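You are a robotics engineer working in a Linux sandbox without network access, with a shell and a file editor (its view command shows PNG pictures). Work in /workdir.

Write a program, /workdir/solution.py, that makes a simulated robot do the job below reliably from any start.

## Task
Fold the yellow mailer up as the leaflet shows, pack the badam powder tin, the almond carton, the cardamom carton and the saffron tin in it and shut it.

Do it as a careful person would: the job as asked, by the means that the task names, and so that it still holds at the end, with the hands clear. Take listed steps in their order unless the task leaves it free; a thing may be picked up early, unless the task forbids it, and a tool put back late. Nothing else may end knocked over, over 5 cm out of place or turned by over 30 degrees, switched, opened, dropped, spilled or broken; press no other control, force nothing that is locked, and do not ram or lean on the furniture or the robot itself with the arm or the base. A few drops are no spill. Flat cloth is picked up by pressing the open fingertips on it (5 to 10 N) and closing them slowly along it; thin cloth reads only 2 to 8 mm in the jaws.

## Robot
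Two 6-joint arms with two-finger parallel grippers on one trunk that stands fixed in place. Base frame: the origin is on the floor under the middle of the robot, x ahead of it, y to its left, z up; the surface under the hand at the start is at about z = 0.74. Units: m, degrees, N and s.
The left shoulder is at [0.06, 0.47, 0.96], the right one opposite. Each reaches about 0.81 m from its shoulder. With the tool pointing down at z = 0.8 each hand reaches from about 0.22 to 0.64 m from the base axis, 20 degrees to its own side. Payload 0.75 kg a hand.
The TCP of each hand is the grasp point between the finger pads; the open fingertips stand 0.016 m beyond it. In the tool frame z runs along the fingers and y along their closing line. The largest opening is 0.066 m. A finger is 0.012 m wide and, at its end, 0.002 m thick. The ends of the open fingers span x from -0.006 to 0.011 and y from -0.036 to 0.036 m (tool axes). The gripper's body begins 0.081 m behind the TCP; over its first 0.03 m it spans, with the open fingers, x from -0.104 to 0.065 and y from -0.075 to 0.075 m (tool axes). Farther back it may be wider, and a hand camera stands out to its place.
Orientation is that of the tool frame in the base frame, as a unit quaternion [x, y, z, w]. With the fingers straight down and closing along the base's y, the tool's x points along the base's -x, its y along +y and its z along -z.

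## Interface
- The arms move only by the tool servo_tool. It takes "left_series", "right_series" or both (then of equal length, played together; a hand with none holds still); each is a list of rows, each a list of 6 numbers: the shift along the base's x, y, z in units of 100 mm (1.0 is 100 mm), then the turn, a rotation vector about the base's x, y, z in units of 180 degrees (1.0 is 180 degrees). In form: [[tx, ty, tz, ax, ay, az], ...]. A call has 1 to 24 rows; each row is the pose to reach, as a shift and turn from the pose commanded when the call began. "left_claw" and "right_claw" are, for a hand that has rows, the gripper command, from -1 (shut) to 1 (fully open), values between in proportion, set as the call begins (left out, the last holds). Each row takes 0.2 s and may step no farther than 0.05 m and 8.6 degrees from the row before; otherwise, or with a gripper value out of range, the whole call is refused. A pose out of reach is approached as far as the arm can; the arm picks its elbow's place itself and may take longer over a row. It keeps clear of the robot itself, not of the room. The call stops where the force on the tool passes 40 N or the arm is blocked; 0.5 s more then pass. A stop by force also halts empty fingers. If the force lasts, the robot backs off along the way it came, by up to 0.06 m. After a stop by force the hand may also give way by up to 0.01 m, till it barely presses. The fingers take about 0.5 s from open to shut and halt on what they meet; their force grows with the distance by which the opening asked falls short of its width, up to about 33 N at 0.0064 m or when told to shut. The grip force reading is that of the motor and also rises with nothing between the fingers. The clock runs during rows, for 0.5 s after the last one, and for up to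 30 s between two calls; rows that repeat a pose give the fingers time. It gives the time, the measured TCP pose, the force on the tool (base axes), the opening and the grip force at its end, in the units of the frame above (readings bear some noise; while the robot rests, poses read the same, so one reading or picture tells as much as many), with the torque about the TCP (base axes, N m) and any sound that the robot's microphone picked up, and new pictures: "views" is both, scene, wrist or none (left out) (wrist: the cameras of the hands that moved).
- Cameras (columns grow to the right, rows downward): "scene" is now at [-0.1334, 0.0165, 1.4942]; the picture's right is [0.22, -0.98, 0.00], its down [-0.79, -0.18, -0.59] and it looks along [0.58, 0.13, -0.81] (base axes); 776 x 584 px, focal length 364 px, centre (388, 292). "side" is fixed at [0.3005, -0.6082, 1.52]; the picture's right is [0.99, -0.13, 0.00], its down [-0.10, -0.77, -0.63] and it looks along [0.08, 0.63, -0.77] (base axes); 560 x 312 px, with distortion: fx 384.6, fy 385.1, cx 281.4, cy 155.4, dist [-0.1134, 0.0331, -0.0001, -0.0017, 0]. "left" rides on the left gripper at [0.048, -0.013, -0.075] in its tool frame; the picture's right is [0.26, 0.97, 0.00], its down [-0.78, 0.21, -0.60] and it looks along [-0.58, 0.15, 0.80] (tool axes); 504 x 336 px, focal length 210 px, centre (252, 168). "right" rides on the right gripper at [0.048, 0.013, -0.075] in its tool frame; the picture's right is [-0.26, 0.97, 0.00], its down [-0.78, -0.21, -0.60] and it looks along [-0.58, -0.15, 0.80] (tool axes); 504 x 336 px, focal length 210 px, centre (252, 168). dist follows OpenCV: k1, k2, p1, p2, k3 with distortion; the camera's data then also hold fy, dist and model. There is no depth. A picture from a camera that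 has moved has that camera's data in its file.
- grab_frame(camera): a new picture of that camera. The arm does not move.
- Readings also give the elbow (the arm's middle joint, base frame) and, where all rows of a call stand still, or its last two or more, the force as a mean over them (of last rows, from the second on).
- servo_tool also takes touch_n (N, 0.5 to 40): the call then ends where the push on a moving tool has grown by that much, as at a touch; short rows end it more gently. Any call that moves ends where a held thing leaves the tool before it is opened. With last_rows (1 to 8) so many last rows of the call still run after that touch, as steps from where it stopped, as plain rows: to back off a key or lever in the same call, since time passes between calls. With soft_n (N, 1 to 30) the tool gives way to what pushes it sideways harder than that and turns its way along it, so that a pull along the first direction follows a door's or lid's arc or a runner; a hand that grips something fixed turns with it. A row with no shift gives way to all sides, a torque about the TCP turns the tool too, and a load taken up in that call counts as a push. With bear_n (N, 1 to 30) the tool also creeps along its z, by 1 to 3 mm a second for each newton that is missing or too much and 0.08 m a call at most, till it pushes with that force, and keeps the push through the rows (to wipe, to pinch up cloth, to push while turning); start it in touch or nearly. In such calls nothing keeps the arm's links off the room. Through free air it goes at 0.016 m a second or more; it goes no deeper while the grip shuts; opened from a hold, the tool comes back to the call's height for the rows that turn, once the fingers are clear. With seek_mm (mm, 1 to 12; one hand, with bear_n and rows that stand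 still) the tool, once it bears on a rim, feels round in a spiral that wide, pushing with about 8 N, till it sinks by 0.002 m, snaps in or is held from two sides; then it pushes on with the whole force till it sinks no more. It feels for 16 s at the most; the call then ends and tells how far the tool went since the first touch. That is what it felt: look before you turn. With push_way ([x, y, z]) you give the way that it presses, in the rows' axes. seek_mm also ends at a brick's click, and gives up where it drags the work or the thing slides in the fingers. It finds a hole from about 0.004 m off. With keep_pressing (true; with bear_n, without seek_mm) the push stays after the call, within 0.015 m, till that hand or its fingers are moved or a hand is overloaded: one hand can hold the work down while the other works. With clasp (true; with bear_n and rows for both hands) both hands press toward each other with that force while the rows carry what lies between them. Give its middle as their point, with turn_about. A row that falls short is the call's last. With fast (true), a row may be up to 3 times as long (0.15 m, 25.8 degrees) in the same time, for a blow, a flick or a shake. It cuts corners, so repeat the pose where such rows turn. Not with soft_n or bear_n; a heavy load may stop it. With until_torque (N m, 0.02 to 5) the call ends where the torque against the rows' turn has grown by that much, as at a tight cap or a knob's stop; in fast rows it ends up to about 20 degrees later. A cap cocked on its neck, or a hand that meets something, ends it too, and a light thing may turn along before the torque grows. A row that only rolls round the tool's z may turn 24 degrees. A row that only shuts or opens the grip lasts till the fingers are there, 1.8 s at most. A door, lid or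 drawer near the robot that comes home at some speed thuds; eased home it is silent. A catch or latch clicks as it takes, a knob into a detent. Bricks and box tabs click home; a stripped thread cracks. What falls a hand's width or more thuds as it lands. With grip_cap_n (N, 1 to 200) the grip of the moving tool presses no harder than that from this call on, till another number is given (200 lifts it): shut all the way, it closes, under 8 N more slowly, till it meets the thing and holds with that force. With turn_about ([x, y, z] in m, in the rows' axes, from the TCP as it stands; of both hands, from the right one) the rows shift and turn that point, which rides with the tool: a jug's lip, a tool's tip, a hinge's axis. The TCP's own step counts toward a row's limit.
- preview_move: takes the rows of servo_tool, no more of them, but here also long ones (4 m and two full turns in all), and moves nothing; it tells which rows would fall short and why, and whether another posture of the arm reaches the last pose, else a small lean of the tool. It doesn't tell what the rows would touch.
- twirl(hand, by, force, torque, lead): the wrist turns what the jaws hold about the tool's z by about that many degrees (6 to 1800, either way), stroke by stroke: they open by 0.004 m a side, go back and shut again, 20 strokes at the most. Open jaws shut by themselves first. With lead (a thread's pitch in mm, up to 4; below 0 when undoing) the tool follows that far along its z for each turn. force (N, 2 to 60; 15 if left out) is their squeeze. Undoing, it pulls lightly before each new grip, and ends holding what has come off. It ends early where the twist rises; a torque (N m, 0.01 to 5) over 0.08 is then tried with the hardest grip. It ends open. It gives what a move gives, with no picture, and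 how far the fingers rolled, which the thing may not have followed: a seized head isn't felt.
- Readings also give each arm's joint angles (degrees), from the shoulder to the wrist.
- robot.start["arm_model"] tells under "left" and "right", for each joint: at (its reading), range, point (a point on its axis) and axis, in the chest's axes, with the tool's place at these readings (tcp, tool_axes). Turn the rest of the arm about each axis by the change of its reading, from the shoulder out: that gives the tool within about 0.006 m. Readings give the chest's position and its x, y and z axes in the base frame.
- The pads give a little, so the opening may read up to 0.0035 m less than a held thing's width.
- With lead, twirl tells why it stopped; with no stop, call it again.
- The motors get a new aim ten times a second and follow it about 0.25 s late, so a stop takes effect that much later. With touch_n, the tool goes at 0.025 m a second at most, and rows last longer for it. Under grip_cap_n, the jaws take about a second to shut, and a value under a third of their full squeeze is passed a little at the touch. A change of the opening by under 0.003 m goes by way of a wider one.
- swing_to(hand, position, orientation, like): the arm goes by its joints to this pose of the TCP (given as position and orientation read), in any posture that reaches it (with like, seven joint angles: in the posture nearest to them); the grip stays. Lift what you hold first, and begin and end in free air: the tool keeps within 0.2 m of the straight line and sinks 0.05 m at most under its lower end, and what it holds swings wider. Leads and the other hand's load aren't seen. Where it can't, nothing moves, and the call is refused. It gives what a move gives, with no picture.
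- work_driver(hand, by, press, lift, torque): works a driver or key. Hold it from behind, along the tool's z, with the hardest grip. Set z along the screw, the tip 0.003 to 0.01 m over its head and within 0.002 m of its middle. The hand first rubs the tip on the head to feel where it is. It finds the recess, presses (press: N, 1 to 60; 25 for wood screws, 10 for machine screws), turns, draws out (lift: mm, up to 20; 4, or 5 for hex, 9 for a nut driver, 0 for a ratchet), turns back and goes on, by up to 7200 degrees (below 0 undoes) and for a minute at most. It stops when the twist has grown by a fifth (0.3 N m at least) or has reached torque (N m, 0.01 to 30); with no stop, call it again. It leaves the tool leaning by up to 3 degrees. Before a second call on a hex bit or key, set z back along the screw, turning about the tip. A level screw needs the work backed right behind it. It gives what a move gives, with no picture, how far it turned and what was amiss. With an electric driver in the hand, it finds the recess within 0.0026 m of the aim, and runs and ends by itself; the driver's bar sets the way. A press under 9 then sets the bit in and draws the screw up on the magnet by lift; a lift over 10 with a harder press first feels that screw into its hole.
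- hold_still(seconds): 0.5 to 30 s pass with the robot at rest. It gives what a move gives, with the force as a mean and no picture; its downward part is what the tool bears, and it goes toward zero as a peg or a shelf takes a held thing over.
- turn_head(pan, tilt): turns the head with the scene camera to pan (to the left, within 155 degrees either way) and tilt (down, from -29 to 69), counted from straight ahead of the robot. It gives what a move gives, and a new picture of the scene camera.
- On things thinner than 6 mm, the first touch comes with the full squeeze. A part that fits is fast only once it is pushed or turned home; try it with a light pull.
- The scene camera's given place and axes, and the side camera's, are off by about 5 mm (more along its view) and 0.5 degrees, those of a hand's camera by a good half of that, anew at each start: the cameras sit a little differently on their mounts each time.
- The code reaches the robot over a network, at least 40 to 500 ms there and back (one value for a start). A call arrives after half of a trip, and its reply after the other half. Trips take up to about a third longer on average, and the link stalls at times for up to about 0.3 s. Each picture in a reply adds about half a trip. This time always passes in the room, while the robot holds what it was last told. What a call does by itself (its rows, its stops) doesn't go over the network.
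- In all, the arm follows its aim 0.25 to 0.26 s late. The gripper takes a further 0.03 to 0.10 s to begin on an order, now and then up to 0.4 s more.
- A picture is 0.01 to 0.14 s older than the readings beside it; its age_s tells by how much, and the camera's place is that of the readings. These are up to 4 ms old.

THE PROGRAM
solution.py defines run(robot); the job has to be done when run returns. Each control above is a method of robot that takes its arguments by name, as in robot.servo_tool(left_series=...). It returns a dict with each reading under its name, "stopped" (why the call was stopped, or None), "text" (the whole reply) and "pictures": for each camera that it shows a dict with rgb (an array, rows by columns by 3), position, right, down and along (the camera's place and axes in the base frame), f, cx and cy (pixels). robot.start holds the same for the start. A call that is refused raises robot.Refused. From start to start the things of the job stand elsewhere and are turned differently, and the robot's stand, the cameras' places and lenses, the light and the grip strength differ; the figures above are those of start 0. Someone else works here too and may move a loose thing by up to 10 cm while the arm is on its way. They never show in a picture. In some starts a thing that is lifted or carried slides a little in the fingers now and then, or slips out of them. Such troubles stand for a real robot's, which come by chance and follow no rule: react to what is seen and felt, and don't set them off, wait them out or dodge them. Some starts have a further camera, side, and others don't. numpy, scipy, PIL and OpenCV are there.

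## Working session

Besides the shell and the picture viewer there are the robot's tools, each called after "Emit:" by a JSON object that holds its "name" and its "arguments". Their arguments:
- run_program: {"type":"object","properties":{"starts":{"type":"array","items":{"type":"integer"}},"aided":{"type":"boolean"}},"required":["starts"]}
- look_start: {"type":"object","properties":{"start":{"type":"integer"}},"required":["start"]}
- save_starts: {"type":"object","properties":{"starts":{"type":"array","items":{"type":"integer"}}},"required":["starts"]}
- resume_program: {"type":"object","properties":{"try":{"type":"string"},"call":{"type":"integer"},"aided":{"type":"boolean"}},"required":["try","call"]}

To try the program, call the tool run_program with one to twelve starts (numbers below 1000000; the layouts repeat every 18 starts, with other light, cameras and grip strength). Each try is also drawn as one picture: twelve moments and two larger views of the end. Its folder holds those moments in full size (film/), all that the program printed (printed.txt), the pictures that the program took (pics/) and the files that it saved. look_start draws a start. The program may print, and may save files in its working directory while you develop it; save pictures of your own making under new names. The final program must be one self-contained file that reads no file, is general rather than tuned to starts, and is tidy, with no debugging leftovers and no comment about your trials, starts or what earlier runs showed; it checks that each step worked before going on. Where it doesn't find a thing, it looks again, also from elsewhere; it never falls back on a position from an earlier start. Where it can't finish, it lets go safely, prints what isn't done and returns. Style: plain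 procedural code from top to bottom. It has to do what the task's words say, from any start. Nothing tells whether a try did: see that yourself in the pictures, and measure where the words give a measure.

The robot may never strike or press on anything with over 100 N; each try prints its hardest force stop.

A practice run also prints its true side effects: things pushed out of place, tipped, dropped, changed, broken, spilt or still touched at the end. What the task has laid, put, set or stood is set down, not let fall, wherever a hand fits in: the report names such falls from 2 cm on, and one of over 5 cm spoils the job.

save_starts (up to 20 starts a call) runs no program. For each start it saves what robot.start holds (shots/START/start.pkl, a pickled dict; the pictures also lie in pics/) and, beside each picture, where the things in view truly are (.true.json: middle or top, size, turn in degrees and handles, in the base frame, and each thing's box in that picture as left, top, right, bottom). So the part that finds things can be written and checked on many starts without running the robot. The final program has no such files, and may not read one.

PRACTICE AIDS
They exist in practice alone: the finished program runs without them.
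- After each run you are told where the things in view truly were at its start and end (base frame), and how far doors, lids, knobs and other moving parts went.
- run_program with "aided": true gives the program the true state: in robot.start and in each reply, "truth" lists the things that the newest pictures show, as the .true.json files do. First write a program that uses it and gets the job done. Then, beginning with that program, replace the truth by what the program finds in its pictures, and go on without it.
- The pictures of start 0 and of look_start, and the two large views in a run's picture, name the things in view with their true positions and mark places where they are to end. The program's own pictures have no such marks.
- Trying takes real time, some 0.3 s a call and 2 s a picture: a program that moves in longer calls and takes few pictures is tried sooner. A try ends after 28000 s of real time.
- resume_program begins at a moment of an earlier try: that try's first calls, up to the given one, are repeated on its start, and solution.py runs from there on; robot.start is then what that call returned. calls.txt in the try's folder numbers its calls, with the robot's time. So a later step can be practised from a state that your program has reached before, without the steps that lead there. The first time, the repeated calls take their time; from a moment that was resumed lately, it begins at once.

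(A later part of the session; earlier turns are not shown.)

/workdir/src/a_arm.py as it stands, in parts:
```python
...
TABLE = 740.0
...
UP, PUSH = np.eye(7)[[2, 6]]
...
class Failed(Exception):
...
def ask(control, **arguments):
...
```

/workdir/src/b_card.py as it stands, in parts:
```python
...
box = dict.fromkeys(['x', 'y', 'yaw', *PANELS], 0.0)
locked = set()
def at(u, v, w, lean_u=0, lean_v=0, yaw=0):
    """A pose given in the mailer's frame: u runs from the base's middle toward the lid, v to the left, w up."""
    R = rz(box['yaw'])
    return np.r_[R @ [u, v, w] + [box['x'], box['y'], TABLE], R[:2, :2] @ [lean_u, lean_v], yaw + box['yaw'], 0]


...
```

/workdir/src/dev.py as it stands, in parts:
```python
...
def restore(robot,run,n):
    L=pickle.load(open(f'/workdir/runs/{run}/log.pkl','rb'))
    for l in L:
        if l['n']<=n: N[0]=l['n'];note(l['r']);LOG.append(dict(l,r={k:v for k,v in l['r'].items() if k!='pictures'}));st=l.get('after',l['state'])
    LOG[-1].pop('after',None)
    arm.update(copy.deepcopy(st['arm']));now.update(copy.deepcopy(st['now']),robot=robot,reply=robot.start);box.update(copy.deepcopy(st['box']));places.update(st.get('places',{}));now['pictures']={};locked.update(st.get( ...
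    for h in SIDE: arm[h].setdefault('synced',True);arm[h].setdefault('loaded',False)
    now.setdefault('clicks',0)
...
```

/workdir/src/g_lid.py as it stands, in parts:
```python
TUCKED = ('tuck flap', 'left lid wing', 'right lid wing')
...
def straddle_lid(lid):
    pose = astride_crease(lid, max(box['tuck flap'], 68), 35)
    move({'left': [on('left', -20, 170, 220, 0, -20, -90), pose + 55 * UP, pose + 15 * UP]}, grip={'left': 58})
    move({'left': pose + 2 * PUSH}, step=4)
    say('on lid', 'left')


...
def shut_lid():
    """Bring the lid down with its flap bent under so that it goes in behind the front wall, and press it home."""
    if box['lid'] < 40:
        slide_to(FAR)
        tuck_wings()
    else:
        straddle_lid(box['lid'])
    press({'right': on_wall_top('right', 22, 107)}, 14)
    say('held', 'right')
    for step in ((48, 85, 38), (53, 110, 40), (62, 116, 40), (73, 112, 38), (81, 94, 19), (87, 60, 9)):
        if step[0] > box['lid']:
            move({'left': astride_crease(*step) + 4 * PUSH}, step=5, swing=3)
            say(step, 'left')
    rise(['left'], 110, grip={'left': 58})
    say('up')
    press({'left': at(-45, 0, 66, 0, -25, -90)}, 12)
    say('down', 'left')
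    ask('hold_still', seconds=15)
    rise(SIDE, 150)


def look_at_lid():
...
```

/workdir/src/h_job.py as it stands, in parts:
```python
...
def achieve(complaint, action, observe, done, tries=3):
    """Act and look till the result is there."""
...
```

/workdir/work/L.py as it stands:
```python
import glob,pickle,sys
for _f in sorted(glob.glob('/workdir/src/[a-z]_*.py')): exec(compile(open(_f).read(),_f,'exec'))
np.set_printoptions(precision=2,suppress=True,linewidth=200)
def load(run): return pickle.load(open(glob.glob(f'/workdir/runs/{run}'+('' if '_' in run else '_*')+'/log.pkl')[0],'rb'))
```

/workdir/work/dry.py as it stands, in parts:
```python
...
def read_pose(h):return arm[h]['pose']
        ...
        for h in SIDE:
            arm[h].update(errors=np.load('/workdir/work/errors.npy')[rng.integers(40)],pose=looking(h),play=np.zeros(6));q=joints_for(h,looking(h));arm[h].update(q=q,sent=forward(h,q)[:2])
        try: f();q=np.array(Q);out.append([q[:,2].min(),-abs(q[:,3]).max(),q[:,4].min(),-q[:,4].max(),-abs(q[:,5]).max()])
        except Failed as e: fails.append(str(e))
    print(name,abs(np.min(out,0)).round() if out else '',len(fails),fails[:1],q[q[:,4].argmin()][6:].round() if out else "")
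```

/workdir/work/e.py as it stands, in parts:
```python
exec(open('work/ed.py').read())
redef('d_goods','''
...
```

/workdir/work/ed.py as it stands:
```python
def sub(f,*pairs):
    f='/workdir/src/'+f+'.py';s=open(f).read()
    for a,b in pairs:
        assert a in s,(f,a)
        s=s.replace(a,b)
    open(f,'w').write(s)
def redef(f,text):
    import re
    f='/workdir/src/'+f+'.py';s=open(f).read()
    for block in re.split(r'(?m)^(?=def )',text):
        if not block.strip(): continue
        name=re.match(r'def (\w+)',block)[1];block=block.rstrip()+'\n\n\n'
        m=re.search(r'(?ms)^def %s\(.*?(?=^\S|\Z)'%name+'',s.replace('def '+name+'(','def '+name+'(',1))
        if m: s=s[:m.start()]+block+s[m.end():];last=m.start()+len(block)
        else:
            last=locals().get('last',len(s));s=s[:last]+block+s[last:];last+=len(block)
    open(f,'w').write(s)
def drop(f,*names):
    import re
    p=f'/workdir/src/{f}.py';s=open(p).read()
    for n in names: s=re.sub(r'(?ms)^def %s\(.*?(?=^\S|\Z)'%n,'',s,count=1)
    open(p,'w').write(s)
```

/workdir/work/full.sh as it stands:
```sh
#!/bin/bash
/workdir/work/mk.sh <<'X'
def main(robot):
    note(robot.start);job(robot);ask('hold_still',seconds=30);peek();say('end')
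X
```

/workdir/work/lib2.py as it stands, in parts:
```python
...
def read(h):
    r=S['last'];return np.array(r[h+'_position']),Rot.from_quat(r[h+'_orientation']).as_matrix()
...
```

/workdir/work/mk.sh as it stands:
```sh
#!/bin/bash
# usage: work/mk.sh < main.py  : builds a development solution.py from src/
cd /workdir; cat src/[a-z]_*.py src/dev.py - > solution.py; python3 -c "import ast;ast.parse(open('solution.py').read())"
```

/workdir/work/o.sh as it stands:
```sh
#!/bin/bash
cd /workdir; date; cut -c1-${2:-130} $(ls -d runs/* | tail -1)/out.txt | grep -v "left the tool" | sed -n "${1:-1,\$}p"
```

```bash
cd /workdir && sed -i 's/q=joints_for(h,looking(h));arm\[h\].update(q=q,sent=forward(h,q)/q_=joints_for(h,looking(h));arm[h].update(q=q_,sent=forward(h,q_)/; s/fails\[:1\]/fails[:3]/' work/dry.py && python3 work/dry.py lid lid2 | cut -c1-300
```

```text
lid [ 36. 113.  14.  94. 159.] 1 ['the left hand cannot reach [425.  23. 940. -13. -20. -86.   0.]'] [  1.  41. 122. 149.  27. -25. -39.]
lid2 [ 20. 112.  22. 102. 159.] 1 ['the left hand cannot reach [427.  29. 940. -15. -18. -94.   0.]'] [  -1.  -47. -185.  137.   38.    8.   17.]
```

```bash
cd /workdir && python3 - <<'E'
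exec(open('work/ed.py').read())
sub('g_lid',("pose + 55 * UP, pose + 15 * UP]","pose + at(0, 25, 50) - at(0, 0, 0), pose + 15 * UP]"))
E
python3 work/dry.py lid lid2 | cut -c1-300
work/mk.sh <<'E'
def main(robot):
    global say
    restore(robot,'084_start110',529)
    _say=say;todo=[(53, 110, 40),(73, 112, 38)]
    def say(tag,*h):
        _say(tag,*h)
        if todo and isinstance(tag,(str,tuple)) and tag==todo[0]:
            del todo[0];raise Failed('provoked')
    achieve('the lid is not shut', shut_lid, look_at_lid, lambda: box['lid'] > 86 and min(box[name] for name in TUCKED) > 76, 4)
E
```

```text
lid [ 32. 113.  14.  97. 159.] 0 [] [  -1.   39. -118.  150.   29.   22.   34.]
lid2 [ 34. 112.  22.  95. 159.] 0 [] [  -1.  -47. -185.  137.   38.    8.   17.]
```

Emit:
{"name": "resume_program", "arguments": {"try": "084_start110", "call": 529, "aided": true}}

```text
start 110: the program ran to its end; ended at 1583 s after 52 calls; force stops 0; side effects: none; picture: runs/085_start110/film.png
truly, at the start (base frame, m): yellow mailer middle [0.313, 0.024, 0.741], turned -116.0 degrees; badam powder tin middle [0.323, 0.341, 0.753], turned 56.0 degrees; yellow mailer inside top [0.316, 0.023, 0.743], turned -116.0 degrees; almond carton middle [0.505, 0.246, 0.75], turned -76.0 degrees; cardamom carton middle [0.485, -0.278, 0.749], turned -93.0 degrees; saffron tin middle [0.407, -0.273, 0.748], turned -165.0 degrees; yellow mailer right lid wing middle [0.437, -0.17, 0.741], turned to 0.0 degrees (shut 90.0, open 0.0); yellow mailer right back ear middle [0.341, -0.139, 0.741], turned to 0.0 degrees (shut 90.0, open 0.0); yellow mailer left wall top middle [0.389, 0.182, 0.741], turned to 0.0 degrees (shut 90.0, open 0.0); yellow mailer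 left outer wall middle [0.374, 0.15, 0.741], turned to 0.0 degrees (shut 90.0, open 0.0); yellow mailer left inner wall middle [0.404, 0.213, 0.741], turned to 0.0 degrees (shut 90.0, open 0.0); yellow mailer left front ear middle [0.285, 0.188, 0.741], turned to -0.0 degrees (shut 90.0, open 0.0); yellow mailer left back ear middle [0.459, 0.103, 0.741], turned to 0.0 degrees (shut 90.0, open 0.0); yellow mailer lid middle [0.488, -0.061, 0.741], turned to -0.0 degrees (shut 90.0, open 0.0); yellow mailer back wall middle [0.401, -0.019, 0.741], turned to -0.0 degrees (shut 90.0, open 0.0); yellow mailer right outer wall middle [0.252, -0.102, 0.741], turned to 0.0 degrees (shut 90.0, open 0.0)
truly, at the end (base frame, m): yellow mailer middle [0.434, 0.02, 0.741], turned -88.0 degrees; badam powder tin middle [0.46, 0.016, 0.756], turned -91.0 degrees; yellow mailer inside top [0.438, 0.02, 0.743], turned -88.0 degrees; almond carton middle [0.436, 0.085, 0.753], turned -1.0 degrees; cardamom carton middle [0.442, -0.047, 0.752], turned -180.0 degrees; saffron tin middle [0.404, 0.012, 0.751], turned -102.0 degrees; yellow mailer left wall top middle [0.43, 0.125, 0.804], turned to 93.0 degrees (shut 90.0, open 0.0); yellow mailer right wall top middle [0.438, -0.085, 0.804], turned to 93.5 degrees (shut 90.0, open 0.0); yellow mailer left outer wall middle [0.43, 0.128, 0.773], turned to 89.6 degrees (shut 90.0, open 0.0); yellow mailer right outer wall middle [0.438, -0.089, 0.773], turned to 89.6 degrees (shut 90.0, open 0.0); yellow mailer left lid wing middle [0.43, 0.117, 0.779], turned to 89.0 degrees (shut 90.0, open 0.0); yellow mailer left inner wall middle [0.43, 0.121, 0.773], turned to 86.4 degrees (shut 90.0, open 0.0); yellow mailer right lid wing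 middle [0.438, -0.078, 0.779], turned to 88.5 degrees (shut 90.0, open 0.0); yellow mailer right inner wall middle [0.438, -0.082, 0.773], turned to 86.3 degrees (shut 90.0, open 0.0); yellow mailer lid middle [0.435, 0.02, 0.802], turned to 91.3 degrees (shut 90.0, open 0.0); yellow mailer tuck flap middle [0.37, 0.017, 0.772], turned to 88.2 degrees (shut 90.0, open 0.0)
truly, parts that move: yellow mailer right lid wing turns from 90 (shut) to 0 (open) degrees: 0 at the start, -0.3 to 92.4 on the way, 88.5 at the end; yellow mailer right back ear turns from 90 (shut) to 0 (open) degrees: 0 at the start, 0 to 0 on the way, 0 at the end; yellow mailer left wall top turns from 90 (shut) to 0 (open) degrees: 0 at the start, 0 to 93.6 on the way, 93 at the end; yellow mailer left outer wall turns from 90 (shut) to 0 (open) degrees: 0 at the start, 0 to 89.6 on the way, 89.6 at the end; yellow mailer left inner wall turns from 90 (shut) to 0 (open) degrees: 0 at the start, 0 to 86.4 on the way, 86.4 at the end; yellow mailer left front ear turns from 90 (shut) to 0 (open) degrees: -0 at the start, -0 to 89.6 on the way, 89.6 at the end; yellow mailer left back ear turns from 90 (shut) to 0 (open) degrees: 0 at the start, 0 to 89.6 on the way, 89.6 at the end; yellow mailer lid turns from 90 (shut) to 0 (open) degrees: -0 at the start, -0 to 91.5 on the way, 91.3 at the end
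```

```bash
cd /workdir && work/o.sh 1,50 150
```

```text
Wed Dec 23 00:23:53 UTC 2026
MARK 529 the lid is not shut
532 lid wing bw:87 fw:87 lbe:90 lfe:90 liw:86 llw:71 low:90 lwt:94 rbe:90 rfe:90 riw:84 rlw:79 row:90 rwt:95 tf:66 x:437 y:8 yaw:2 | l off 1 -1 -1 F7 
534 swung llw:90 rlw:91 x:435 | l off -1 0 1 F12 w2.0 | r off -1 0 -1 F13 w1.9 
538 on lid llw:86 l:40 tf:69 y:10 | l off 2 -2 6 F18 w58.4 
540 off l:43 rlw:87 | l off -1 -1 -1 F6 w58.1 
543 held bw:90 | r off -1 1 -3 F32 w0.0 
544 (48, 85, 38) llw:88 l:49 rlw:89 tf:85 | l off -2 1 -4 F19 w57.7 
545 (53, 110, 40) l:60 tf:101 | l off -8 1 -8 F18 w58.3 
545 provoked  
553 [45, 71, 91, 91] l:43 rlw:87 tf:71 y:16 
553 LOOK q0.00 e[-1.   0.9 -0.1] liw 90/86,riw 90/86;  
MARK 553 the lid is not shut
555 on lid l:46 | l off -3 -1 -3 F5 w57.8 
557 held  | r off 1 0 -2 F27 w0.1 
558 (48, 85, 38) l:50 tf:86 | l off -3 1 -5 F17 w58.5 
559 (53, 110, 40) l:58 tf:104 | l off -7 1 -6 F12 w58.7 
560 (62, 116, 40) l:66 rlw:89 tf:111 | l off -6 0 -6 F11 w59.0 
561 (73, 112, 38) l:75 tf:108 | l off -4 1 -5 F17 w58.7 
561 provoked  
569 [81, 91, 91, 91] l:69 tf:100 y:20 
569 LOOK q0.00 e[-0.6  0.8  0. ] l 81/69,tf 91/100,liw 90/86;  
MARK 569 the lid is not shut
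571 on lid l:72 | l off 1 -2 10 F17 w57.7 
573 held  | r off 0 2 -1 F26 w0.0 
574 (87, 60, 9) fw:85 l:88 tf:91 | l off -1 0 -4 F14 w56.6 
575 up  
577 down l:92 tf:88 | l off -2 0 -2 F24 w0.0 
581 [91, 91, 91, 91] riw:86 
581 LOOK q0.00 e[-1.2  0.6  0.3] ;  
```

```bash
cd /workdir && python3 - <<'E'
exec(open('work/ed.py').read())
sub('g_lid',("    ask('hold_still', seconds=15)\n","    ask('hold_still', seconds=15)\n    if read_pose('left')[2] < TABLE + 68:\n        locked.add('lid')\n"))
sub('h_job',("lambda: box['lid'] > 86 and min","lambda: 'lid' in locked and box['lid'] > 86 and min"))
E
work/full.sh
```

```text
(no output)
```

Emit:
{"name": "run_program", "arguments": {"starts": [306,307,308,309,310,313,314,315,316,318,212,214], "aided": true}}

```text
start 306: the program ran to its end; ended at 1420 s after 456 calls; force stops 0; side effects: none; picture: runs/086_start306/film.png
truly, at the start (base frame, m): yellow mailer middle [0.304, -0.055, 0.741], turned -75.0 degrees; badam powder tin middle [0.492, 0.294, 0.753], turned -32.0 degrees; yellow mailer inside top [0.308, -0.054, 0.743], turned -75.0 degrees; almond carton middle [0.391, 0.218, 0.75], turned -17.0 degrees; cardamom carton middle [0.569, -0.259, 0.749], turned -138.0 degrees; saffron tin middle [0.49, -0.243, 0.748], turned 14.0 degrees; yellow mailer left back ear middle [0.364, 0.1, 0.741], turned to 0.0 degrees (shut 90.0, open 0.0); yellow mailer right outer wall middle [0.339, -0.19, 0.741], turned to 0.0 degrees (shut 90.0, open 0.0); yellow mailer left lid wing middle [0.463, 0.111, 0.741], turned to 0.0 degrees (shut 90.0, open 0.0); yellow mailer left inner wall middle [0.251, 0.148, 0.741], turned to 0.0 degrees (shut 90.0, open 0.0); yellow mailer right wall top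 middle [0.348, -0.224, 0.741], turned to 0.0 degrees (shut 90.0, open 0.0); yellow mailer left wall top middle [0.26, 0.115, 0.741], turned to 0.0 degrees (shut 90.0, open 0.0); yellow mailer right back ear middle [0.432, -0.161, 0.741], turned to 0.0 degrees (shut 90.0, open 0.0); yellow mailer back wall middle [0.399, -0.03, 0.741], turned to -0.0 degrees (shut 90.0, open 0.0); yellow mailer left outer wall middle [0.269, 0.081, 0.741], turned to 0.0 degrees (shut 90.0, open 0.0); yellow mailer right front ear middle [0.244, -0.209, 0.741], turned to -0.0 degrees (shut 90.0, open 0.0)
truly, at the end (base frame, m): yellow mailer middle [0.453, -0.002, 0.741], turned -90.0 degrees; badam powder tin middle [0.475, -0.006, 0.756], turned -75.0 degrees; yellow mailer inside top [0.457, -0.002, 0.743], turned -90.0 degrees; almond carton middle [0.454, 0.063, 0.753], turned -2.0 degrees; cardamom carton middle [0.451, -0.068, 0.752], turned -178.0 degrees; saffron tin middle [0.419, -0.007, 0.751], turned 75.0 degrees; yellow mailer right wall top middle [0.454, -0.108, 0.804], turned to 93.9 degrees (shut 90.0, open 0.0); yellow mailer left wall top middle [0.453, 0.103, 0.804], turned to 93.5 degrees (shut 90.0, open 0.0); yellow mailer right outer wall middle [0.454, -0.111, 0.773], turned to 89.6 degrees (shut 90.0, open 0.0); yellow mailer left outer wall middle [0.453, 0.106, 0.773], turned to 89.6 degrees (shut 90.0, open 0.0); yellow mailer right lid wing middle [0.453, -0.1, 0.779], turned to 88.3 degrees (shut 90.0, open 0.0); yellow mailer right front ear middle [0.416, -0.108, 0.773], turned to 89.6 degrees (shut 90.0, open 0.0); yellow mailer right inner wall middle [0.454, -0.104, 0.773], turned to 86.1 degrees (shut 90.0, open 0.0); yellow mailer left lid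 wing middle [0.452, 0.095, 0.779], turned to 88.8 degrees (shut 90.0, open 0.0); yellow mailer left front ear middle [0.415, 0.103, 0.773], turned to 89.6 degrees (shut 90.0, open 0.0); yellow mailer left inner wall middle [0.453, 0.099, 0.773], turned to 86.0 degrees (shut 90.0, open 0.0)
truly, parts that move: yellow mailer left back ear turns from 90 (shut) to 0 (open) degrees: 0 at the start, -19.6 to 129.6 on the way, 89.5 at the end; yellow mailer right outer wall turns from 90 (shut) to 0 (open) degrees: 0 at the start, -3.8 to 90.4 on the way, 89.6 at the end; yellow mailer left lid wing turns from 90 (shut) to 0 (open) degrees: 0 at the start, 0 to 90.8 on the way, 88.8 at the end; yellow mailer left inner wall turns from 90 (shut) to 0 (open) degrees: 0 at the start, 0 to 107.6 on the way, 86 at the end; yellow mailer right wall top turns from 90 (shut) to 0 (open) degrees: 0 at the start, -0.8 to 99.3 on the way, 93.9 at the end; yellow mailer left wall top turns from 90 (shut) to 0 (open) degrees: 0 at the start, -0.7 to 99.6 on the way, 93.5 at the end; yellow mailer right back ear turns from 90 (shut) to 0 (open) degrees: 0 at the start, -7.6 to 132.7 on the way, 89.6 at the end; yellow mailer back wall turns from 90 (shut) to 0 (open) degrees: -0 at the start, -0 to 100.9 on the way, 85.4 at the end

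start 307: the program ran to its end; ended at 1361 s after 476 calls; force stops 0; side effects: none; picture: runs/086_start307/film.png
truly, at the start (base frame, m): yellow mailer middle [0.33, -0.029, 0.741], turned -90.0 degrees; badam powder tin middle [0.447, 0.238, 0.753], turned -17.0 degrees; yellow mailer inside top [0.334, -0.029, 0.743], turned -90.0 degrees; almond carton middle [0.295, 0.334, 0.75], turned -36.0 degrees; cardamom carton middle [0.445, -0.321, 0.749], turned 63.0 degrees; saffron tin middle [0.508, -0.227, 0.748], turned -90.0 degrees; yellow mailer left outer wall middle [0.331, 0.111, 0.741], turned to 0.0 degrees (shut 90.0, open 0.0); yellow mailer left wall top middle [0.331, 0.146, 0.741], turned to 0.0 degrees (shut 90.0, open 0.0); yellow mailer left inner wall middle [0.331, 0.18, 0.741], turned to 0.0 degrees (shut 90.0, open 0.0); yellow mailer left back ear middle [0.428, 0.105, 0.741], turned to 0.0 degrees (shut 90.0, open 0.0); yellow mailer left front ear middle [0.234, 0.106, 0.741], turned to -0.0 degrees (shut 90.0, open 0.0); yellow mailer right outer wall middle [0.33, -0.169, 0.741], turned to 0.0 degrees (shut 90.0, open 0.0); yellow mailer right wall top middle [0.33, -0.204, 0.741], turned to 0.0 degrees (shut 90.0, open 0.0); yellow mailer back wall middle [0.429, -0.029, 0.741], turned to -0.0 degrees (shut 90.0, open 0.0); yellow mailer front wall middle [0.233, -0.029, 0.741], turned to 0.0 degrees (shut 90.0, open 0.0); yellow mailer right front ear middle [0.233, -0.164, 0.741], turned to -0.0 degrees (shut 90.0, open 0.0)
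truly, at the end (base frame, m): yellow mailer middle [0.435, 0.01, 0.741], turned -90.0 degrees; badam powder tin middle [0.461, 0.005, 0.756], turned -78.0 degrees; yellow mailer inside top [0.439, 0.01, 0.743], turned -90.0 degrees; almond carton middle [0.437, 0.073, 0.753], turned 176.0 degrees; cardamom carton middle [0.44, -0.058, 0.752], turned 1.0 degrees; saffron tin middle [0.405, 0.007, 0.751], turned -44.0 degrees; yellow mailer left wall top middle [0.434, 0.116, 0.804], turned to 92.0 degrees (shut 90.0, open 0.0); yellow mailer right wall top middle [0.436, -0.095, 0.804], turned to 94.1 degrees (shut 90.0, open 0.0); yellow mailer left outer wall middle [0.434, 0.119, 0.773], turned to 89.6 degrees (shut 90.0, open 0.0); yellow mailer right outer wall middle [0.436, -0.098, 0.773], turned to 89.6 degrees (shut 90.0, open 0.0); yellow mailer left lid wing middle [0.434, 0.108, 0.779], turned to 88.6 degrees (shut 90.0, open 0.0); yellow mailer left front ear middle [0.396, 0.115, 0.773], turned to 89.6 degrees (shut 90.0, open 0.0); yellow mailer left inner wall middle [0.434, 0.112, 0.773], turned to 87.7 degrees (shut 90.0, open 0.0); yellow mailer right lid wing middle [0.435, -0.087, 0.779], turned to 88.7 degrees (shut 90.0, open 0.0); yellow mailer right front ear middle [0.398, -0.095, 0.773], turned to 89.6 degrees (shut 90.0, open 0.0); yellow mailer right inner wall middle [0.436, -0.091, 0.773], turned to 85.5 degrees (shut 90.0, open 0.0)
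truly, parts that move: yellow mailer left outer wall turns from 90 (shut) to 0 (open) degrees: 0 at the start, -2.1 to 94.1 on the way, 89.6 at the end; yellow mailer left wall top turns from 90 (shut) to 0 (open) degrees: 0 at the start, -0.7 to 99.4 on the way, 92 at the end; yellow mailer left inner wall turns from 90 (shut) to 0 (open) degrees: 0 at the start, 0 to 110.2 on the way, 87.7 at the end; yellow mailer left back ear turns from 90 (shut) to 0 (open) degrees: 0 at the start, -20.3 to 131 on the way, 89.5 at the end; yellow mailer left front ear turns from 90 (shut) to 0 (open) degrees: -0 at the start, -27.9 to 142.3 on the way, 89.6 at the end; yellow mailer right outer wall turns from 90 (shut) to 0 (open) degrees: 0 at the start, -2.1 to 90.4 on the way, 89.6 at the end; yellow mailer right wall top turns from 90 (shut) to 0 (open) degrees: 0 at the start, 0 to 99.5 on the way, 94.1 at the end; yellow mailer back wall turns from 90 (shut) to 0 (open) degrees: -0 at the start, -0 to 100.7 on the way, 86 at the end

start 308: the program ran to its end; ended at 1614 s after 508 calls; force stops 2, the hardest at 42 N; side effects: none; picture: runs/086_start308/film.png
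truly, at the start (base frame, m): yellow mailer middle [0.313, 0.024, 0.741], turned -116.0 degrees; badam powder tin middle [0.323, 0.341, 0.753], turned 56.0 degrees; yellow mailer inside top [0.316, 0.023, 0.743], turned -116.0 degrees; almond carton middle [0.505, 0.246, 0.75], turned -76.0 degrees; cardamom carton middle [0.485, -0.278, 0.749], turned -93.0 degrees; saffron tin middle [0.407, -0.273, 0.748], turned -165.0 degrees; yellow mailer right back ear middle [0.341, -0.139, 0.741], turned to 0.0 degrees (shut 90.0, open 0.0); yellow mailer right outer wall middle [0.252, -0.102, 0.741], turned to 0.0 degrees (shut 90.0, open 0.0); yellow mailer right wall top middle [0.237, -0.133, 0.741], turned to 0.0 degrees (shut 90.0, open 0.0); yellow mailer right lid wing middle [0.437, -0.17, 0.741], turned to 0.0 degrees (shut 90.0, open 0.0); yellow mailer right inner wall middle [0.222, -0.164, 0.741], turned to 0.0 degrees (shut 90.0, open 0.0); yellow mailer back wall middle [0.401, -0.019, 0.741], turned to -0.0 degrees (shut 90.0, open 0.0); yellow mailer front wall middle [0.225, 0.067, 0.741], turned to 0.0 degrees (shut 90.0, open 0.0); yellow mailer left front ear middle [0.285, 0.188, 0.741], turned to -0.0 degrees (shut 90.0, open 0.0); yellow mailer left outer wall middle [0.374, 0.15, 0.741], turned to 0.0 degrees (shut 90.0, open 0.0); yellow mailer lid middle [0.488, -0.061, 0.741], turned to -0.0 degrees (shut 90.0, open 0.0)
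truly, at the end (base frame, m): yellow mailer middle [0.441, -0.006, 0.741], turned -93.0 degrees; badam powder tin middle [0.467, -0.012, 0.756], turned -7.0 degrees; yellow mailer inside top [0.445, -0.006, 0.743], turned -93.0 degrees; almond carton middle [0.446, 0.055, 0.753], turned -8.0 degrees; cardamom carton middle [0.443, -0.072, 0.752], turned 179.0 degrees; saffron tin middle [0.408, -0.01, 0.751], turned -107.0 degrees; yellow mailer right wall top middle [0.436, -0.111, 0.804], turned to 93.4 degrees (shut 90.0, open 0.0); yellow mailer left wall top middle [0.446, 0.099, 0.804], turned to 93.1 degrees (shut 90.0, open 0.0); yellow mailer right outer wall middle [0.436, -0.115, 0.773], turned to 89.6 degrees (shut 90.0, open 0.0); yellow mailer left outer wall middle [0.446, 0.102, 0.773], turned to 89.6 degrees (shut 90.0, open 0.0); yellow mailer right lid wing middle [0.436, -0.104, 0.779], turned to 88.7 degrees (shut 90.0, open 0.0); yellow mailer right inner wall middle [0.436, -0.108, 0.773], turned to 86.3 degrees (shut 90.0, open 0.0); yellow mailer left lid wing middle [0.445, 0.091, 0.779], turned to 88.6 degrees (shut 90.0, open 0.0); yellow mailer left front ear middle [0.408, 0.101, 0.773], turned to 89.6 degrees (shut 90.0, open 0.0); yellow mailer left inner wall middle [0.445, 0.095, 0.773], turned to 86.7 degrees (shut 90.0, open 0.0); yellow mailer left back ear middle [0.481, 0.097, 0.771], turned to 89.6 degrees (shut 90.0, open 0.0)
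truly, parts that move: yellow mailer right back ear turns from 90 (shut) to 0 (open) degrees: 0 at the start, -8.1 to 130.6 on the way, 89.6 at the end; yellow mailer right outer wall turns from 90 (shut) to 0 (open) degrees: 0 at the start, -5.6 to 90.4 on the way, 89.6 at the end; yellow mailer right wall top turns from 90 (shut) to 0 (open) degrees: 0 at the start, -1.6 to 99.5 on the way, 93.4 at the end; yellow mailer right lid wing turns from 90 (shut) to 0 (open) degrees: 0 at the start, -5.7 to 92.6 on the way, 88.7 at the end; yellow mailer right inner wall turns from 90 (shut) to 0 (open) degrees: 0 at the start, -1.1 to 111.5 on the way, 86.3 at the end; yellow mailer back wall turns from 90 (shut) to 0 (open) degrees: -0 at the start, -0 to 100.9 on the way, 85.6 at the end; yellow mailer front wall turns from 90 (shut) to 0 (open) degrees: 0 at the start, 0 to 151.7 on the way, 87.9 at the end; yellow mailer left front ear turns from 90 (shut) to 0 (open) degrees: -0 at the start, -47.3 to 148 on the way, 89.6 at the end

start 309: the program ran to its end; ended at 1428 s after 428 calls; force stops 0; side effects: none; picture: runs/086_start309/film.png
truly, at the start (base frame, m): yellow mailer middle [0.315, 0.049, 0.741], turned -108.0 degrees; badam powder tin middle [0.235, 0.298, 0.753], turned 162.0 degrees; yellow mailer inside top [0.319, 0.048, 0.743], turned -108.0 degrees; almond carton middle [0.549, 0.252, 0.75], turned 108.0 degrees; cardamom carton middle [0.603, -0.176, 0.749], turned -177.0 degrees; saffron tin middle [0.359, -0.282, 0.748], turned 137.0 degrees; yellow mailer right back ear middle [0.367, -0.108, 0.741], turned to 0.0 degrees (shut 90.0, open 0.0); yellow mailer right outer wall middle [0.273, -0.084, 0.741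], turned to 0.0 degrees (shut 90.0, open 0.0); yellow mailer right wall top middle [0.263, -0.117, 0.741], turned to 0.0 degrees (shut 90.0, open 0.0); yellow mailer right inner wall middle [0.252, -0.15, 0.741], turned to 0.0 degrees (shut 90.0, open 0.0); yellow mailer right lid wing middle [0.466, -0.125, 0.741], turned to 0.0 degrees (shut 90.0, open 0.0); yellow mailer back wall middle [0.409, 0.02, 0.741], turned to -0.0 degrees (shut 90.0, open 0.0); yellow mailer right front ear middle [0.183, -0.05, 0.741], turned to -0.0 degrees (shut 90.0, open 0.0); yellow mailer lid middle [0.501, -0.009, 0.741], turned to -0.0 degrees (shut 90.0, open 0.0); yellow mailer front wall middle [0.222, 0.079, 0.741], turned to 0.0 degrees (shut 90.0, open 0.0); yellow mailer left outer wall middle [0.358, 0.183, 0.741], turned to 0.0 degrees (shut 90.0, open 0.0)
truly, at the end (base frame, m): yellow mailer middle [0.444, 0.002, 0.741], turned -92.0 degrees; badam powder tin middle [0.468, -0.002, 0.756], turned 25.0 degrees; yellow mailer inside top [0.448, 0.002, 0.743], turned -92.0 degrees; almond carton middle [0.451, 0.065, 0.753], turned 172.0 degrees; cardamom carton middle [0.441, -0.064, 0.752], turned -2.0 degrees; saffron tin middle [0.41, -0.001, 0.751], turned -166.0 degrees; yellow mailer left wall top middle [0.447, 0.107, 0.804], turned to 92.7 degrees (shut 90.0, open 0.0); yellow mailer right wall top middle [0.44, -0.103, 0.804], turned to 94.1 degrees (shut 90.0, open 0.0); yellow mailer left outer wall middle [0.447, 0.11, 0.773], turned to 89.6 degrees (shut 90.0, open 0.0); yellow mailer right outer wall middle [0.44, -0.106, 0.773], turned to 89.6 degrees (shut 90.0, open 0.0); yellow mailer left front ear middle [0.41, 0.108, 0.772], turned to 89.6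 degrees (shut 90.0, open 0.0); yellow mailer left lid wing middle [0.447, 0.1, 0.779], turned to 88.7 degrees (shut 90.0, open 0.0); yellow mailer right lid wing middle [0.44, -0.096, 0.779], turned to 88.3 degrees (shut 90.0, open 0.0); yellow mailer left inner wall middle [0.447, 0.104, 0.773], turned to 87.0 degrees (shut 90.0, open 0.0); yellow mailer right front ear middle [0.403, -0.102, 0.772], turned to 89.6 degrees (shut 90.0, open 0.0); yellow mailer right inner wall middle [0.44, -0.1, 0.773], turned to 85.9 degrees (shut 90.0, open 0.0)
truly, parts that move: yellow mailer right back ear turns from 90 (shut) to 0 (open) degrees: 0 at the start, -7.8 to 130.4 on the way, 89.6 at the end; yellow mailer right outer wall turns from 90 (shut) to 0 (open) degrees: 0 at the start, -2.4 to 90.4 on the way, 89.6 at the end; yellow mailer right wall top turns from 90 (shut) to 0 (open) degrees: 0 at the start, -0.4 to 99.5 on the way, 94.1 at the end; yellow mailer right inner wall turns from 90 (shut) to 0 (open) degrees: 0 at the start, -0.1 to 110.5 on the way, 85.9 at the end; yellow mailer right lid wing turns from 90 (shut) to 0 (open) degrees: 0 at the start, -5.7 to 90.5 on the way, 88.3 at the end; yellow mailer back wall turns from 90 (shut) to 0 (open) degrees: -0 at the start, -0 to 100.7 on the way, 85.9 at the end; yellow mailer right front ear turns from 90 (shut) to 0 (open) degrees: -0 at the start, -27.6 to 140.8 on the way, 89.6 at the end; yellow mailer lid turns from 90 (shut) to 0 (open) degrees: -0 at the start, -0.5 to 90.9 on the way, 90.8 at the end

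start 310: the program ran to its end; ended at 1297 s after 437 calls; force stops 0; side effects: none; picture: runs/086_start310/film.png
truly, at the start (base frame, m): yellow mailer middle [0.303, 0.01, 0.741], turned -88.0 degrees; badam powder tin middle [0.39, 0.343, 0.753], turned -43.0 degrees; yellow mailer inside top [0.307, 0.011, 0.743], turned -88.0 degrees; almond carton middle [0.543, 0.243, 0.75], turned 58.0 degrees; cardamom carton middle [0.411, -0.322, 0.749], turned 91.0 degrees; saffron tin middle [0.254, -0.285, 0.748], turned 116.0 degrees; yellow mailer right inner wall middle [0.31, -0.199, 0.741], turned to 0.0 degrees (shut 90.0, open 0.0); yellow mailer right wall top middle [0.309, -0.164, 0.741], turned to 0.0 degrees (shut 90.0, open 0.0); yellow mailer right back ear middle [0.404, -0.121, 0.741], turned to 0.0 degrees (shut 90.0, open 0.0); yellow mailer right outer wall middle [0.308, -0.129, 0.741], turned to 0.0 degrees (shut 90.0, open 0.0); yellow mailer left outer wall middle [0.298, 0.15, 0.741], turned to 0.0 degrees (shut 90.0, open 0.0); yellow mailer left back ear middle [0.394, 0.149, 0.741], turned to 0.0 degrees (shut 90.0, open 0.0); yellow mailer left wall top middle [0.296, 0.185, 0.741], turned to 0.0 degrees (shut 90.0, open 0.0); yellow mailer back wall middle [0.401, 0.014, 0.741], turned to -0.0 degrees (shut 90.0, open 0.0); yellow mailer left inner wall middle [0.295, 0.219, 0.741], turned to 0.0 degrees (shut 90.0, open 0.0); yellow mailer left front ear middle [0.201, 0.142, 0.741], turned to -0.0 degrees (shut 90.0, open 0.0)
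truly, at the end (base frame, m): yellow mailer middle [0.443, -0.007, 0.741], turned -92.0 degrees; badam powder tin middle [0.464, -0.01, 0.756], turned -102.0 degrees; yellow mailer inside top [0.447, -0.007, 0.743], turned -92.0 degrees; almond carton middle [0.445, 0.057, 0.753], turned 178.0 degrees; cardamom carton middle [0.441, -0.068, 0.752], turned 179.0 degrees; yellow mailer right wall top middle [0.439, -0.112, 0.804], turned to 93.9 degrees (shut 90.0, open 0.0); yellow mailer left wall top middle [0.446, 0.098, 0.804], turned to 93.2 degrees (shut 90.0, open 0.0); yellow mailer right outer wall middle [0.439, -0.115, 0.773], turned to 89.6 degrees (shut 90.0, open 0.0); yellow mailer left outer wall middle [0.447, 0.101, 0.773], turned to 89.6 degrees (shut 90.0, open 0.0); yellow mailer right lid wing middle [0.439, -0.105, 0.779], turned to 88.3 degrees (shut 90.0, open 0.0); yellow mailer right front ear middle [0.402, -0.111, 0.772], turned to 89.6 degrees (shut 90.0, open 0.0); yellow mailer left lid wing middle [0.446, 0.09, 0.779], turned to 88.9 degrees (shut 90.0, open 0.0); yellow mailer left front ear middle [0.409, 0.099, 0.772], turned to 89.6 degrees (shut 90.0, open 0.0); yellow mailer right inner wall middle [0.439, -0.109, 0.773], turned to 86.1 degrees (shut 90.0, open 0.0); yellow mailer left inner wall middle [0.446, 0.094, 0.773], turned to 86.3 degrees (shut 90.0, open 0.0); yellow mailer left back ear middle [0.482, 0.097, 0.771], turned to 89.6 degrees (shut 90.0, open 0.0)
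truly, parts that move: yellow mailer right inner wall turns from 90 (shut) to 0 (open) degrees: 0 at the start, 0 to 111.7 on the way, 86.1 at the end; yellow mailer right wall top turns from 90 (shut) to 0 (open) degrees: 0 at the start, -0.4 to 99.5 on the way, 93.9 at the end; yellow mailer right back ear turns from 90 (shut) to 0 (open) degrees: 0 at the start, -7.9 to 132.7 on the way, 89.6 at the end; yellow mailer right outer wall turns from 90 (shut) to 0 (open) degrees: 0 at the start, -3 to 90.4 on the way, 89.6 at the end; yellow mailer left outer wall turns from 90 (shut) to 0 (open) degrees: 0 at the start, -2.3 to 92.9 on the way, 89.6 at the end; yellow mailer left back ear turns from 90 (shut) to 0 (open) degrees: 0 at the start, -20.7 to 131.7 on the way, 89.6 at the end; yellow mailer left wall top turns from 90 (shut) to 0 (open) degrees: 0 at the start, -0.8 to 99.6 on the way, 93.2 at the end; yellow mailer back wall turns from 90 (shut) to 0 (open) degrees: -0 at the start, -0 to 100.7 on the way, 85.5 at the end

start 313: the program ran to its end; ended at 1238 s after 422 calls; force stops 0; side effects: none; picture: runs/086_start313/film.png
truly, at the start (base frame, m): yellow mailer middle [0.313, -0.042, 0.741], turned -104.0 degrees; badam powder tin middle [0.368, 0.327, 0.753], turned 16.0 degrees; yellow mailer inside top [0.317, -0.043, 0.743], turned -104.0 degrees; almond carton middle [0.535, 0.247, 0.75], turned -34.0 degrees; cardamom carton middle [0.494, -0.319, 0.749], turned -54.0 degrees; saffron tin middle [0.28, -0.326, 0.748], turned 71.0 degrees; yellow mailer right lid wing middle [0.474, -0.206, 0.741], turned to 0.0 degrees (shut 90.0, open 0.0); yellow mailer left outer wall middle [0.347, 0.094, 0.741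], turned to 0.0 degrees (shut 90.0, open 0.0); yellow mailer left wall top middle [0.355, 0.128, 0.741], turned to 0.0 degrees (shut 90.0, open 0.0); yellow mailer left inner wall middle [0.364, 0.161, 0.741], turned to 0.0 degrees (shut 90.0, open 0.0); yellow mailer right back ear middle [0.375, -0.196, 0.741], turned to 0.0 degrees (shut 90.0, open 0.0); yellow mailer left front ear middle [0.252, 0.112, 0.741], turned to -0.0 degrees (shut 90.0, open 0.0); yellow mailer left back ear middle [0.44, 0.066, 0.741], turned to 0.0 degrees (shut 90.0, open 0.0); yellow mailer right inner wall middle [0.263, -0.245, 0.741], turned to 0.0 degrees (shut 90.0, open 0.0); yellow mailer right wall top middle [0.271, -0.211, 0.741], turned to 0.0 degrees (shut 90.0, open 0.0); yellow mailer front wall middle [0.218, -0.018, 0.741], turned to 0.0 degrees (shut 90.0, open 0.0)
truly, at the end (base frame, m): yellow mailer middle [0.429, -0.002, 0.741], turned -91.0 degrees; badam powder tin middle [0.456, -0.008, 0.756], turned -44.0 degrees; yellow mailer inside top [0.433, -0.002, 0.743], turned -91.0 degrees; almond carton middle [0.432, 0.06, 0.753], turned 177.0 degrees; cardamom carton middle [0.432, -0.07, 0.752], turned -1.0 degrees; yellow mailer left wall top middle [0.43, 0.103, 0.804], turned to 92.4 degrees (shut 90.0, open 0.0); yellow mailer right wall top middle [0.427, -0.107, 0.804], turned to 94.1 degrees (shut 90.0, open 0.0); yellow mailer left outer wall middle [0.43, 0.106, 0.773], turned to 89.6 degrees (shut 90.0, open 0.0); yellow mailer right outer wall middle [0.427, -0.111, 0.773], turned to 89.6 degrees (shut 90.0, open 0.0); yellow mailer right front ear middle [0.39, -0.107, 0.773], turned to 89.6 degrees (shut 90.0, open 0.0); yellow mailer left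 lid wing middle [0.43, 0.095, 0.779], turned to 88.6 degrees (shut 90.0, open 0.0); yellow mailer left front ear middle [0.393, 0.103, 0.773], turned to 89.6 degrees (shut 90.0, open 0.0); yellow mailer right lid wing middle [0.427, -0.1, 0.779], turned to 88.7 degrees (shut 90.0, open 0.0); yellow mailer left inner wall middle [0.43, 0.099, 0.773], turned to 87.3 degrees (shut 90.0, open 0.0); yellow mailer right inner wall middle [0.427, -0.104, 0.773], turned to 85.5 degrees (shut 90.0, open 0.0); yellow mailer left back ear middle [0.466, 0.102, 0.771], turned to 89.6 degrees (shut 90.0, open 0.0)
truly, parts that move: yellow mailer right lid wing turns from 90 (shut) to 0 (open) degrees: 0 at the start, -5.6 to 92.3 on the way, 88.7 at the end; yellow mailer left outer wall turns from 90 (shut) to 0 (open) degrees: 0 at the start, -4.6 to 92.8 on the way, 89.6 at the end; yellow mailer left wall top turns from 90 (shut) to 0 (open) degrees: 0 at the start, -0.9 to 99.7 on the way, 92.4 at the end; yellow mailer left inner wall turns from 90 (shut) to 0 (open) degrees: 0 at the start, -0.5 to 110.6 on the way, 87.3 at the end; yellow mailer right back ear turns from 90 (shut) to 0 (open) degrees: 0 at the start, -7.9 to 133.4 on the way, 89.6 at the end; yellow mailer left front ear turns from 90 (shut) to 0 (open) degrees: -0 at the start, -46 to 141.7 on the way, 89.6 at the end; yellow mailer left back ear turns from 90 (shut) to 0 (open) degrees: 0 at the start, -20.4 to 133.6 on the way, 89.6 at the end; yellow mailer right inner wall turns from 90 (shut) to 0 (open) degrees: 0 at the start, -0.4 to 108.6 on the way, 85.5 at the end

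start 314: the program ran to its end; ended at 1392 s after 495 calls; force stops 1, the hardest at 40 N; side effects: none; picture: runs/086_start314/film.png
truly, at the start (base frame, m): yellow mailer middle [0.35, 0.03, 0.741], turned -64.0 degrees; badam powder tin middle [0.306, 0.319, 0.753], turned -25.0 degrees; yellow mailer inside top [0.353, 0.032, 0.743], turned -64.0 degrees; almond carton middle [0.435, 0.316, 0.75], turned -34.0 degrees; cardamom carton middle [0.294, -0.233, 0.749], turned 90.0 degrees; saffron tin middle [0.635, -0.344, 0.748], turned -105.0 degrees; yellow mailer left outer wall middle [0.289, 0.156, 0.741], turned to 0.0 degrees (shut 90.0, open 0.0); yellow mailer left wall top middle [0.274, 0.187, 0.741], turned to 0.0 degrees (shut 90.0, open 0.0); yellow mailer left back ear middle [0.378, 0.193, 0.741], turned to 0.0 degrees (shut 90.0, open 0.0); yellow mailer left inner wall middle [0.259, 0.218, 0.741], turned to 0.0 degrees (shut 90.0, open 0.0); yellow mailer right front ear middle [0.321, -0.134, 0.741], turned to -0.0 degrees (shut 90.0, open 0.0); yellow mailer left front ear middle [0.204, 0.109, 0.741], turned to -0.0 degrees (shut 90.0, open 0.0); yellow mailer back wall middle [0.438, 0.073, 0.741], turned to -0.0 degrees (shut 90.0, open 0.0); yellow mailer right outer wall middle [0.411, -0.096, 0.741], turned to 0.0 degrees (shut 90.0, open 0.0); yellow mailer right wall top middle [0.426, -0.128, 0.741], turned to 0.0 degrees (shut 90.0, open 0.0); yellow mailer right inner wall middle [0.441, -0.158, 0.741], turned to 0.0 degrees (shut 90.0, open 0.0)
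truly, at the end (base frame, m): yellow mailer middle [0.437, 0.0, 0.741], turned -90.0 degrees; badam powder tin middle [0.462, -0.003, 0.756], turned -84.0 degrees; yellow mailer inside top [0.441, 0.0, 0.743], turned -90.0 degrees; almond carton middle [0.44, 0.064, 0.753], turned -3.0 degrees; cardamom carton middle [0.442, -0.064, 0.752], turned 3.0 degrees; yellow mailer left wall top middle [0.436, 0.105, 0.804], turned to 92.7 degrees (shut 90.0, open 0.0); yellow mailer right wall top middle [0.438, -0.105, 0.804], turned to 94.2 degrees (shut 90.0, open 0.0); yellow mailer right outer wall middle [0.438, -0.109, 0.773], turned to 89.6 degrees (shut 90.0, open 0.0); yellow mailer left outer wall middle [0.436, 0.108, 0.773], turned to 89.6 degrees (shut 90.0, open 0.0); yellow mailer right front ear middle [0.401, -0.106, 0.772], turned to 89.6 degrees (shut 90.0, open 0.0); yellow mailer left lid wing middle [0.436, 0.097, 0.779], turned to 88.5 degrees (shut 90.0, open 0.0); yellow mailer right lid wing middle [0.438, -0.098, 0.779], turned to 88.8 degrees (shut 90.0, open 0.0); yellow mailer left front ear middle [0.399, 0.105, 0.772], turned to 89.6 degrees (shut 90.0, open 0.0); yellow mailer left inner wall middle [0.436, 0.101, 0.773], turned to 87.2 degrees (shut 90.0, open 0.0); yellow mailer right inner wall middle [0.438, -0.102, 0.773], turned to 85.4 degrees (shut 90.0, open 0.0); yellow mailer left back ear middle [0.472, 0.105, 0.771], turned to 89.6 degrees (shut 90.0, open 0.0)
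truly, parts that move: yellow mailer left outer wall turns from 90 (shut) to 0 (open) degrees: 0 at the start, -2.2 to 93.1 on the way, 89.6 at the end; yellow mailer left wall top turns from 90 (shut) to 0 (open) degrees: 0 at the start, -0.9 to 99.5 on the way, 92.7 at the end; yellow mailer left back ear turns from 90 (shut) to 0 (open) degrees: 0 at the start, -18.5 to 132.2 on the way, 89.6 at the end; yellow mailer left inner wall turns from 90 (shut) to 0 (open) degrees: 0 at the start, 0 to 109.6 on the way, 87.2 at the end; yellow mailer right front ear turns from 90 (shut) to 0 (open) degrees: -0 at the start, -34.1 to 142.7 on the way, 89.6 at the end; yellow mailer left front ear turns from 90 (shut) to 0 (open) degrees: -0 at the start, -34.4 to 142.1 on the way, 89.6 at the end; yellow mailer back wall turns from 90 (shut) to 0 (open) degrees: -0 at the start, -0 to 100.7 on the way, 85.6 at the end; yellow mailer right outer wall turns from 90 (shut) to 0 (open) degrees: 0 at the start, -2.7 to 90.4 on the way, 89.6 at the end

start 315: the program ran to its end; ended at 1247 s after 433 calls; force stops 0; side effects: none; picture: runs/086_start315/film.png
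truly, at the start (base frame, m): yellow mailer middle [0.303, -0.085, 0.741], turned -73.0 degrees; badam powder tin middle [0.275, 0.242, 0.753], turned 80.0 degrees; yellow mailer inside top [0.307, -0.084, 0.743], turned -73.0 degrees; almond carton middle [0.499, 0.194, 0.75], turned 113.0 degrees; cardamom carton middle [0.509, -0.418, 0.749], turned 3.0 degrees; saffron tin middle [0.336, -0.393, 0.748], turned -109.0 degrees; yellow mailer left back ear middle [0.355, 0.072, 0.741], turned to 0.0 degrees (shut 90.0, open 0.0); yellow mailer left outer wall middle [0.261, 0.048, 0.741], turned to 0.0 degrees (shut 90.0, open 0.0); yellow mailer left wall top middle [0.25, 0.082, 0.741], turned to 0.0 degrees (shut 90.0, open 0.0); yellow mailer back wall middle [0.397, -0.056, 0.741], turned to -0.0 degrees (shut 90.0, open 0.0); yellow mailer left lid wing middle [0.454, 0.089, 0.741], turned to 0.0 degrees (shut 90.0, open 0.0); yellow mailer left inner wall middle [0.24, 0.114, 0.741], turned to 0.0 degrees (shut 90.0, open 0.0); yellow mailer lid middle [0.488, -0.027, 0.741], turned to -0.0 degrees (shut 90.0, open 0.0); yellow mailer left front ear middle [0.17, 0.014, 0.741], turned to -0.0 degrees (shut 90.0, open 0.0); yellow mailer right wall top middle [0.355, -0.252, 0.741], turned to 0.0 degrees (shut 90.0, open 0.0); yellow mailer right outer wall middle [0.345, -0.219, 0.741], turned to 0.0 degrees (shut 90.0, open 0.0)
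truly, at the end (base frame, m): yellow mailer middle [0.437, 0.009, 0.742], turned -90.0 degrees; badam powder tin middle [0.295, 0.282, 0.753], turned 81.0 degrees; yellow mailer inside top [0.441, 0.009, 0.743], turned -90.0 degrees; almond carton middle [0.439, 0.066, 0.753], turned 176.0 degrees; cardamom carton middle [0.574, -0.426, 0.749], turned 1.0 degrees; saffron tin middle [0.336, -0.393, 0.748], turned -109.0 degrees; yellow mailer right lid wing middle [0.512, -0.111, 0.871], turned to -0.7 degrees (shut 90.0, open 0.0); yellow mailer left lid wing middle [0.51, 0.13, 0.871], turned to 0.1 degrees (shut 90.0, open 0.0); yellow mailer right wall top middle [0.438, -0.096, 0.804], turned to 94.9 degrees (shut 90.0, open 0.0); yellow mailer left wall top middle [0.437, 0.114, 0.804], turned to 93.3 degrees (shut 90.0, open 0.0); yellow mailer right outer wall middle [0.438, -0.099, 0.773], turned to 89.6 degrees (shut 90.0, open 0.0); yellow mailer left outer wall middle [0.437, 0.118, 0.773], turned to 89.6 degrees (shut 90.0, open 0.0); yellow mailer right inner wall middle [0.438, -0.093, 0.773], turned to 85.4 degrees (shut 90.0, open 0.0); yellow mailer right front ear middle [0.401, -0.096, 0.772], turned to 89.6 degrees (shut 90.0, open 0.0); yellow mailer left inner wall middle [0.437, 0.111, 0.773], turned to 86.0 degrees (shut 90.0, open 0.0); yellow mailer left front ear middle [0.4, 0.114, 0.772], turned to 89.6 degrees (shut 90.0, open 0.0)
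truly, parts that move: yellow mailer left back ear turns from 90 (shut) to 0 (open) degrees: 0 at the start, -20.4 to 130.6 on the way, 89.6 at the end; yellow mailer left outer wall turns from 90 (shut) to 0 (open) degrees: 0 at the start, -1.2 to 93.5 on the way, 89.6 at the end; yellow mailer left wall top turns from 90 (shut) to 0 (open) degrees: 0 at the start, -0.8 to 99.4 on the way, 93.3 at the end; yellow mailer back wall turns from 90 (shut) to 0 (open) degrees: -0 at the start, -0 to 100.2 on the way, 85.9 at the end; yellow mailer left lid wing turns from 90 (shut) to 0 (open) degrees: 0 at the start, 0 to 0.1 on the way, 0.1 at the end; yellow mailer left inner wall turns from 90 (shut) to 0 (open) degrees: 0 at the start, 0 to 109.6 on the way, 86 at the end; yellow mailer lid turns from 90 (shut) to 0 (open) degrees: -0 at the start, -0.6 to 4 on the way, 2 at the end; yellow mailer left front ear turns from 90 (shut) to 0 (open) degrees: -0 at the start, -27.6 to 140 on the way, 89.6 at the end

start 316: the program ran to its end; ended at 1423 s after 526 calls; force stops 0; side effects: none; picture: runs/086_start316/film.png
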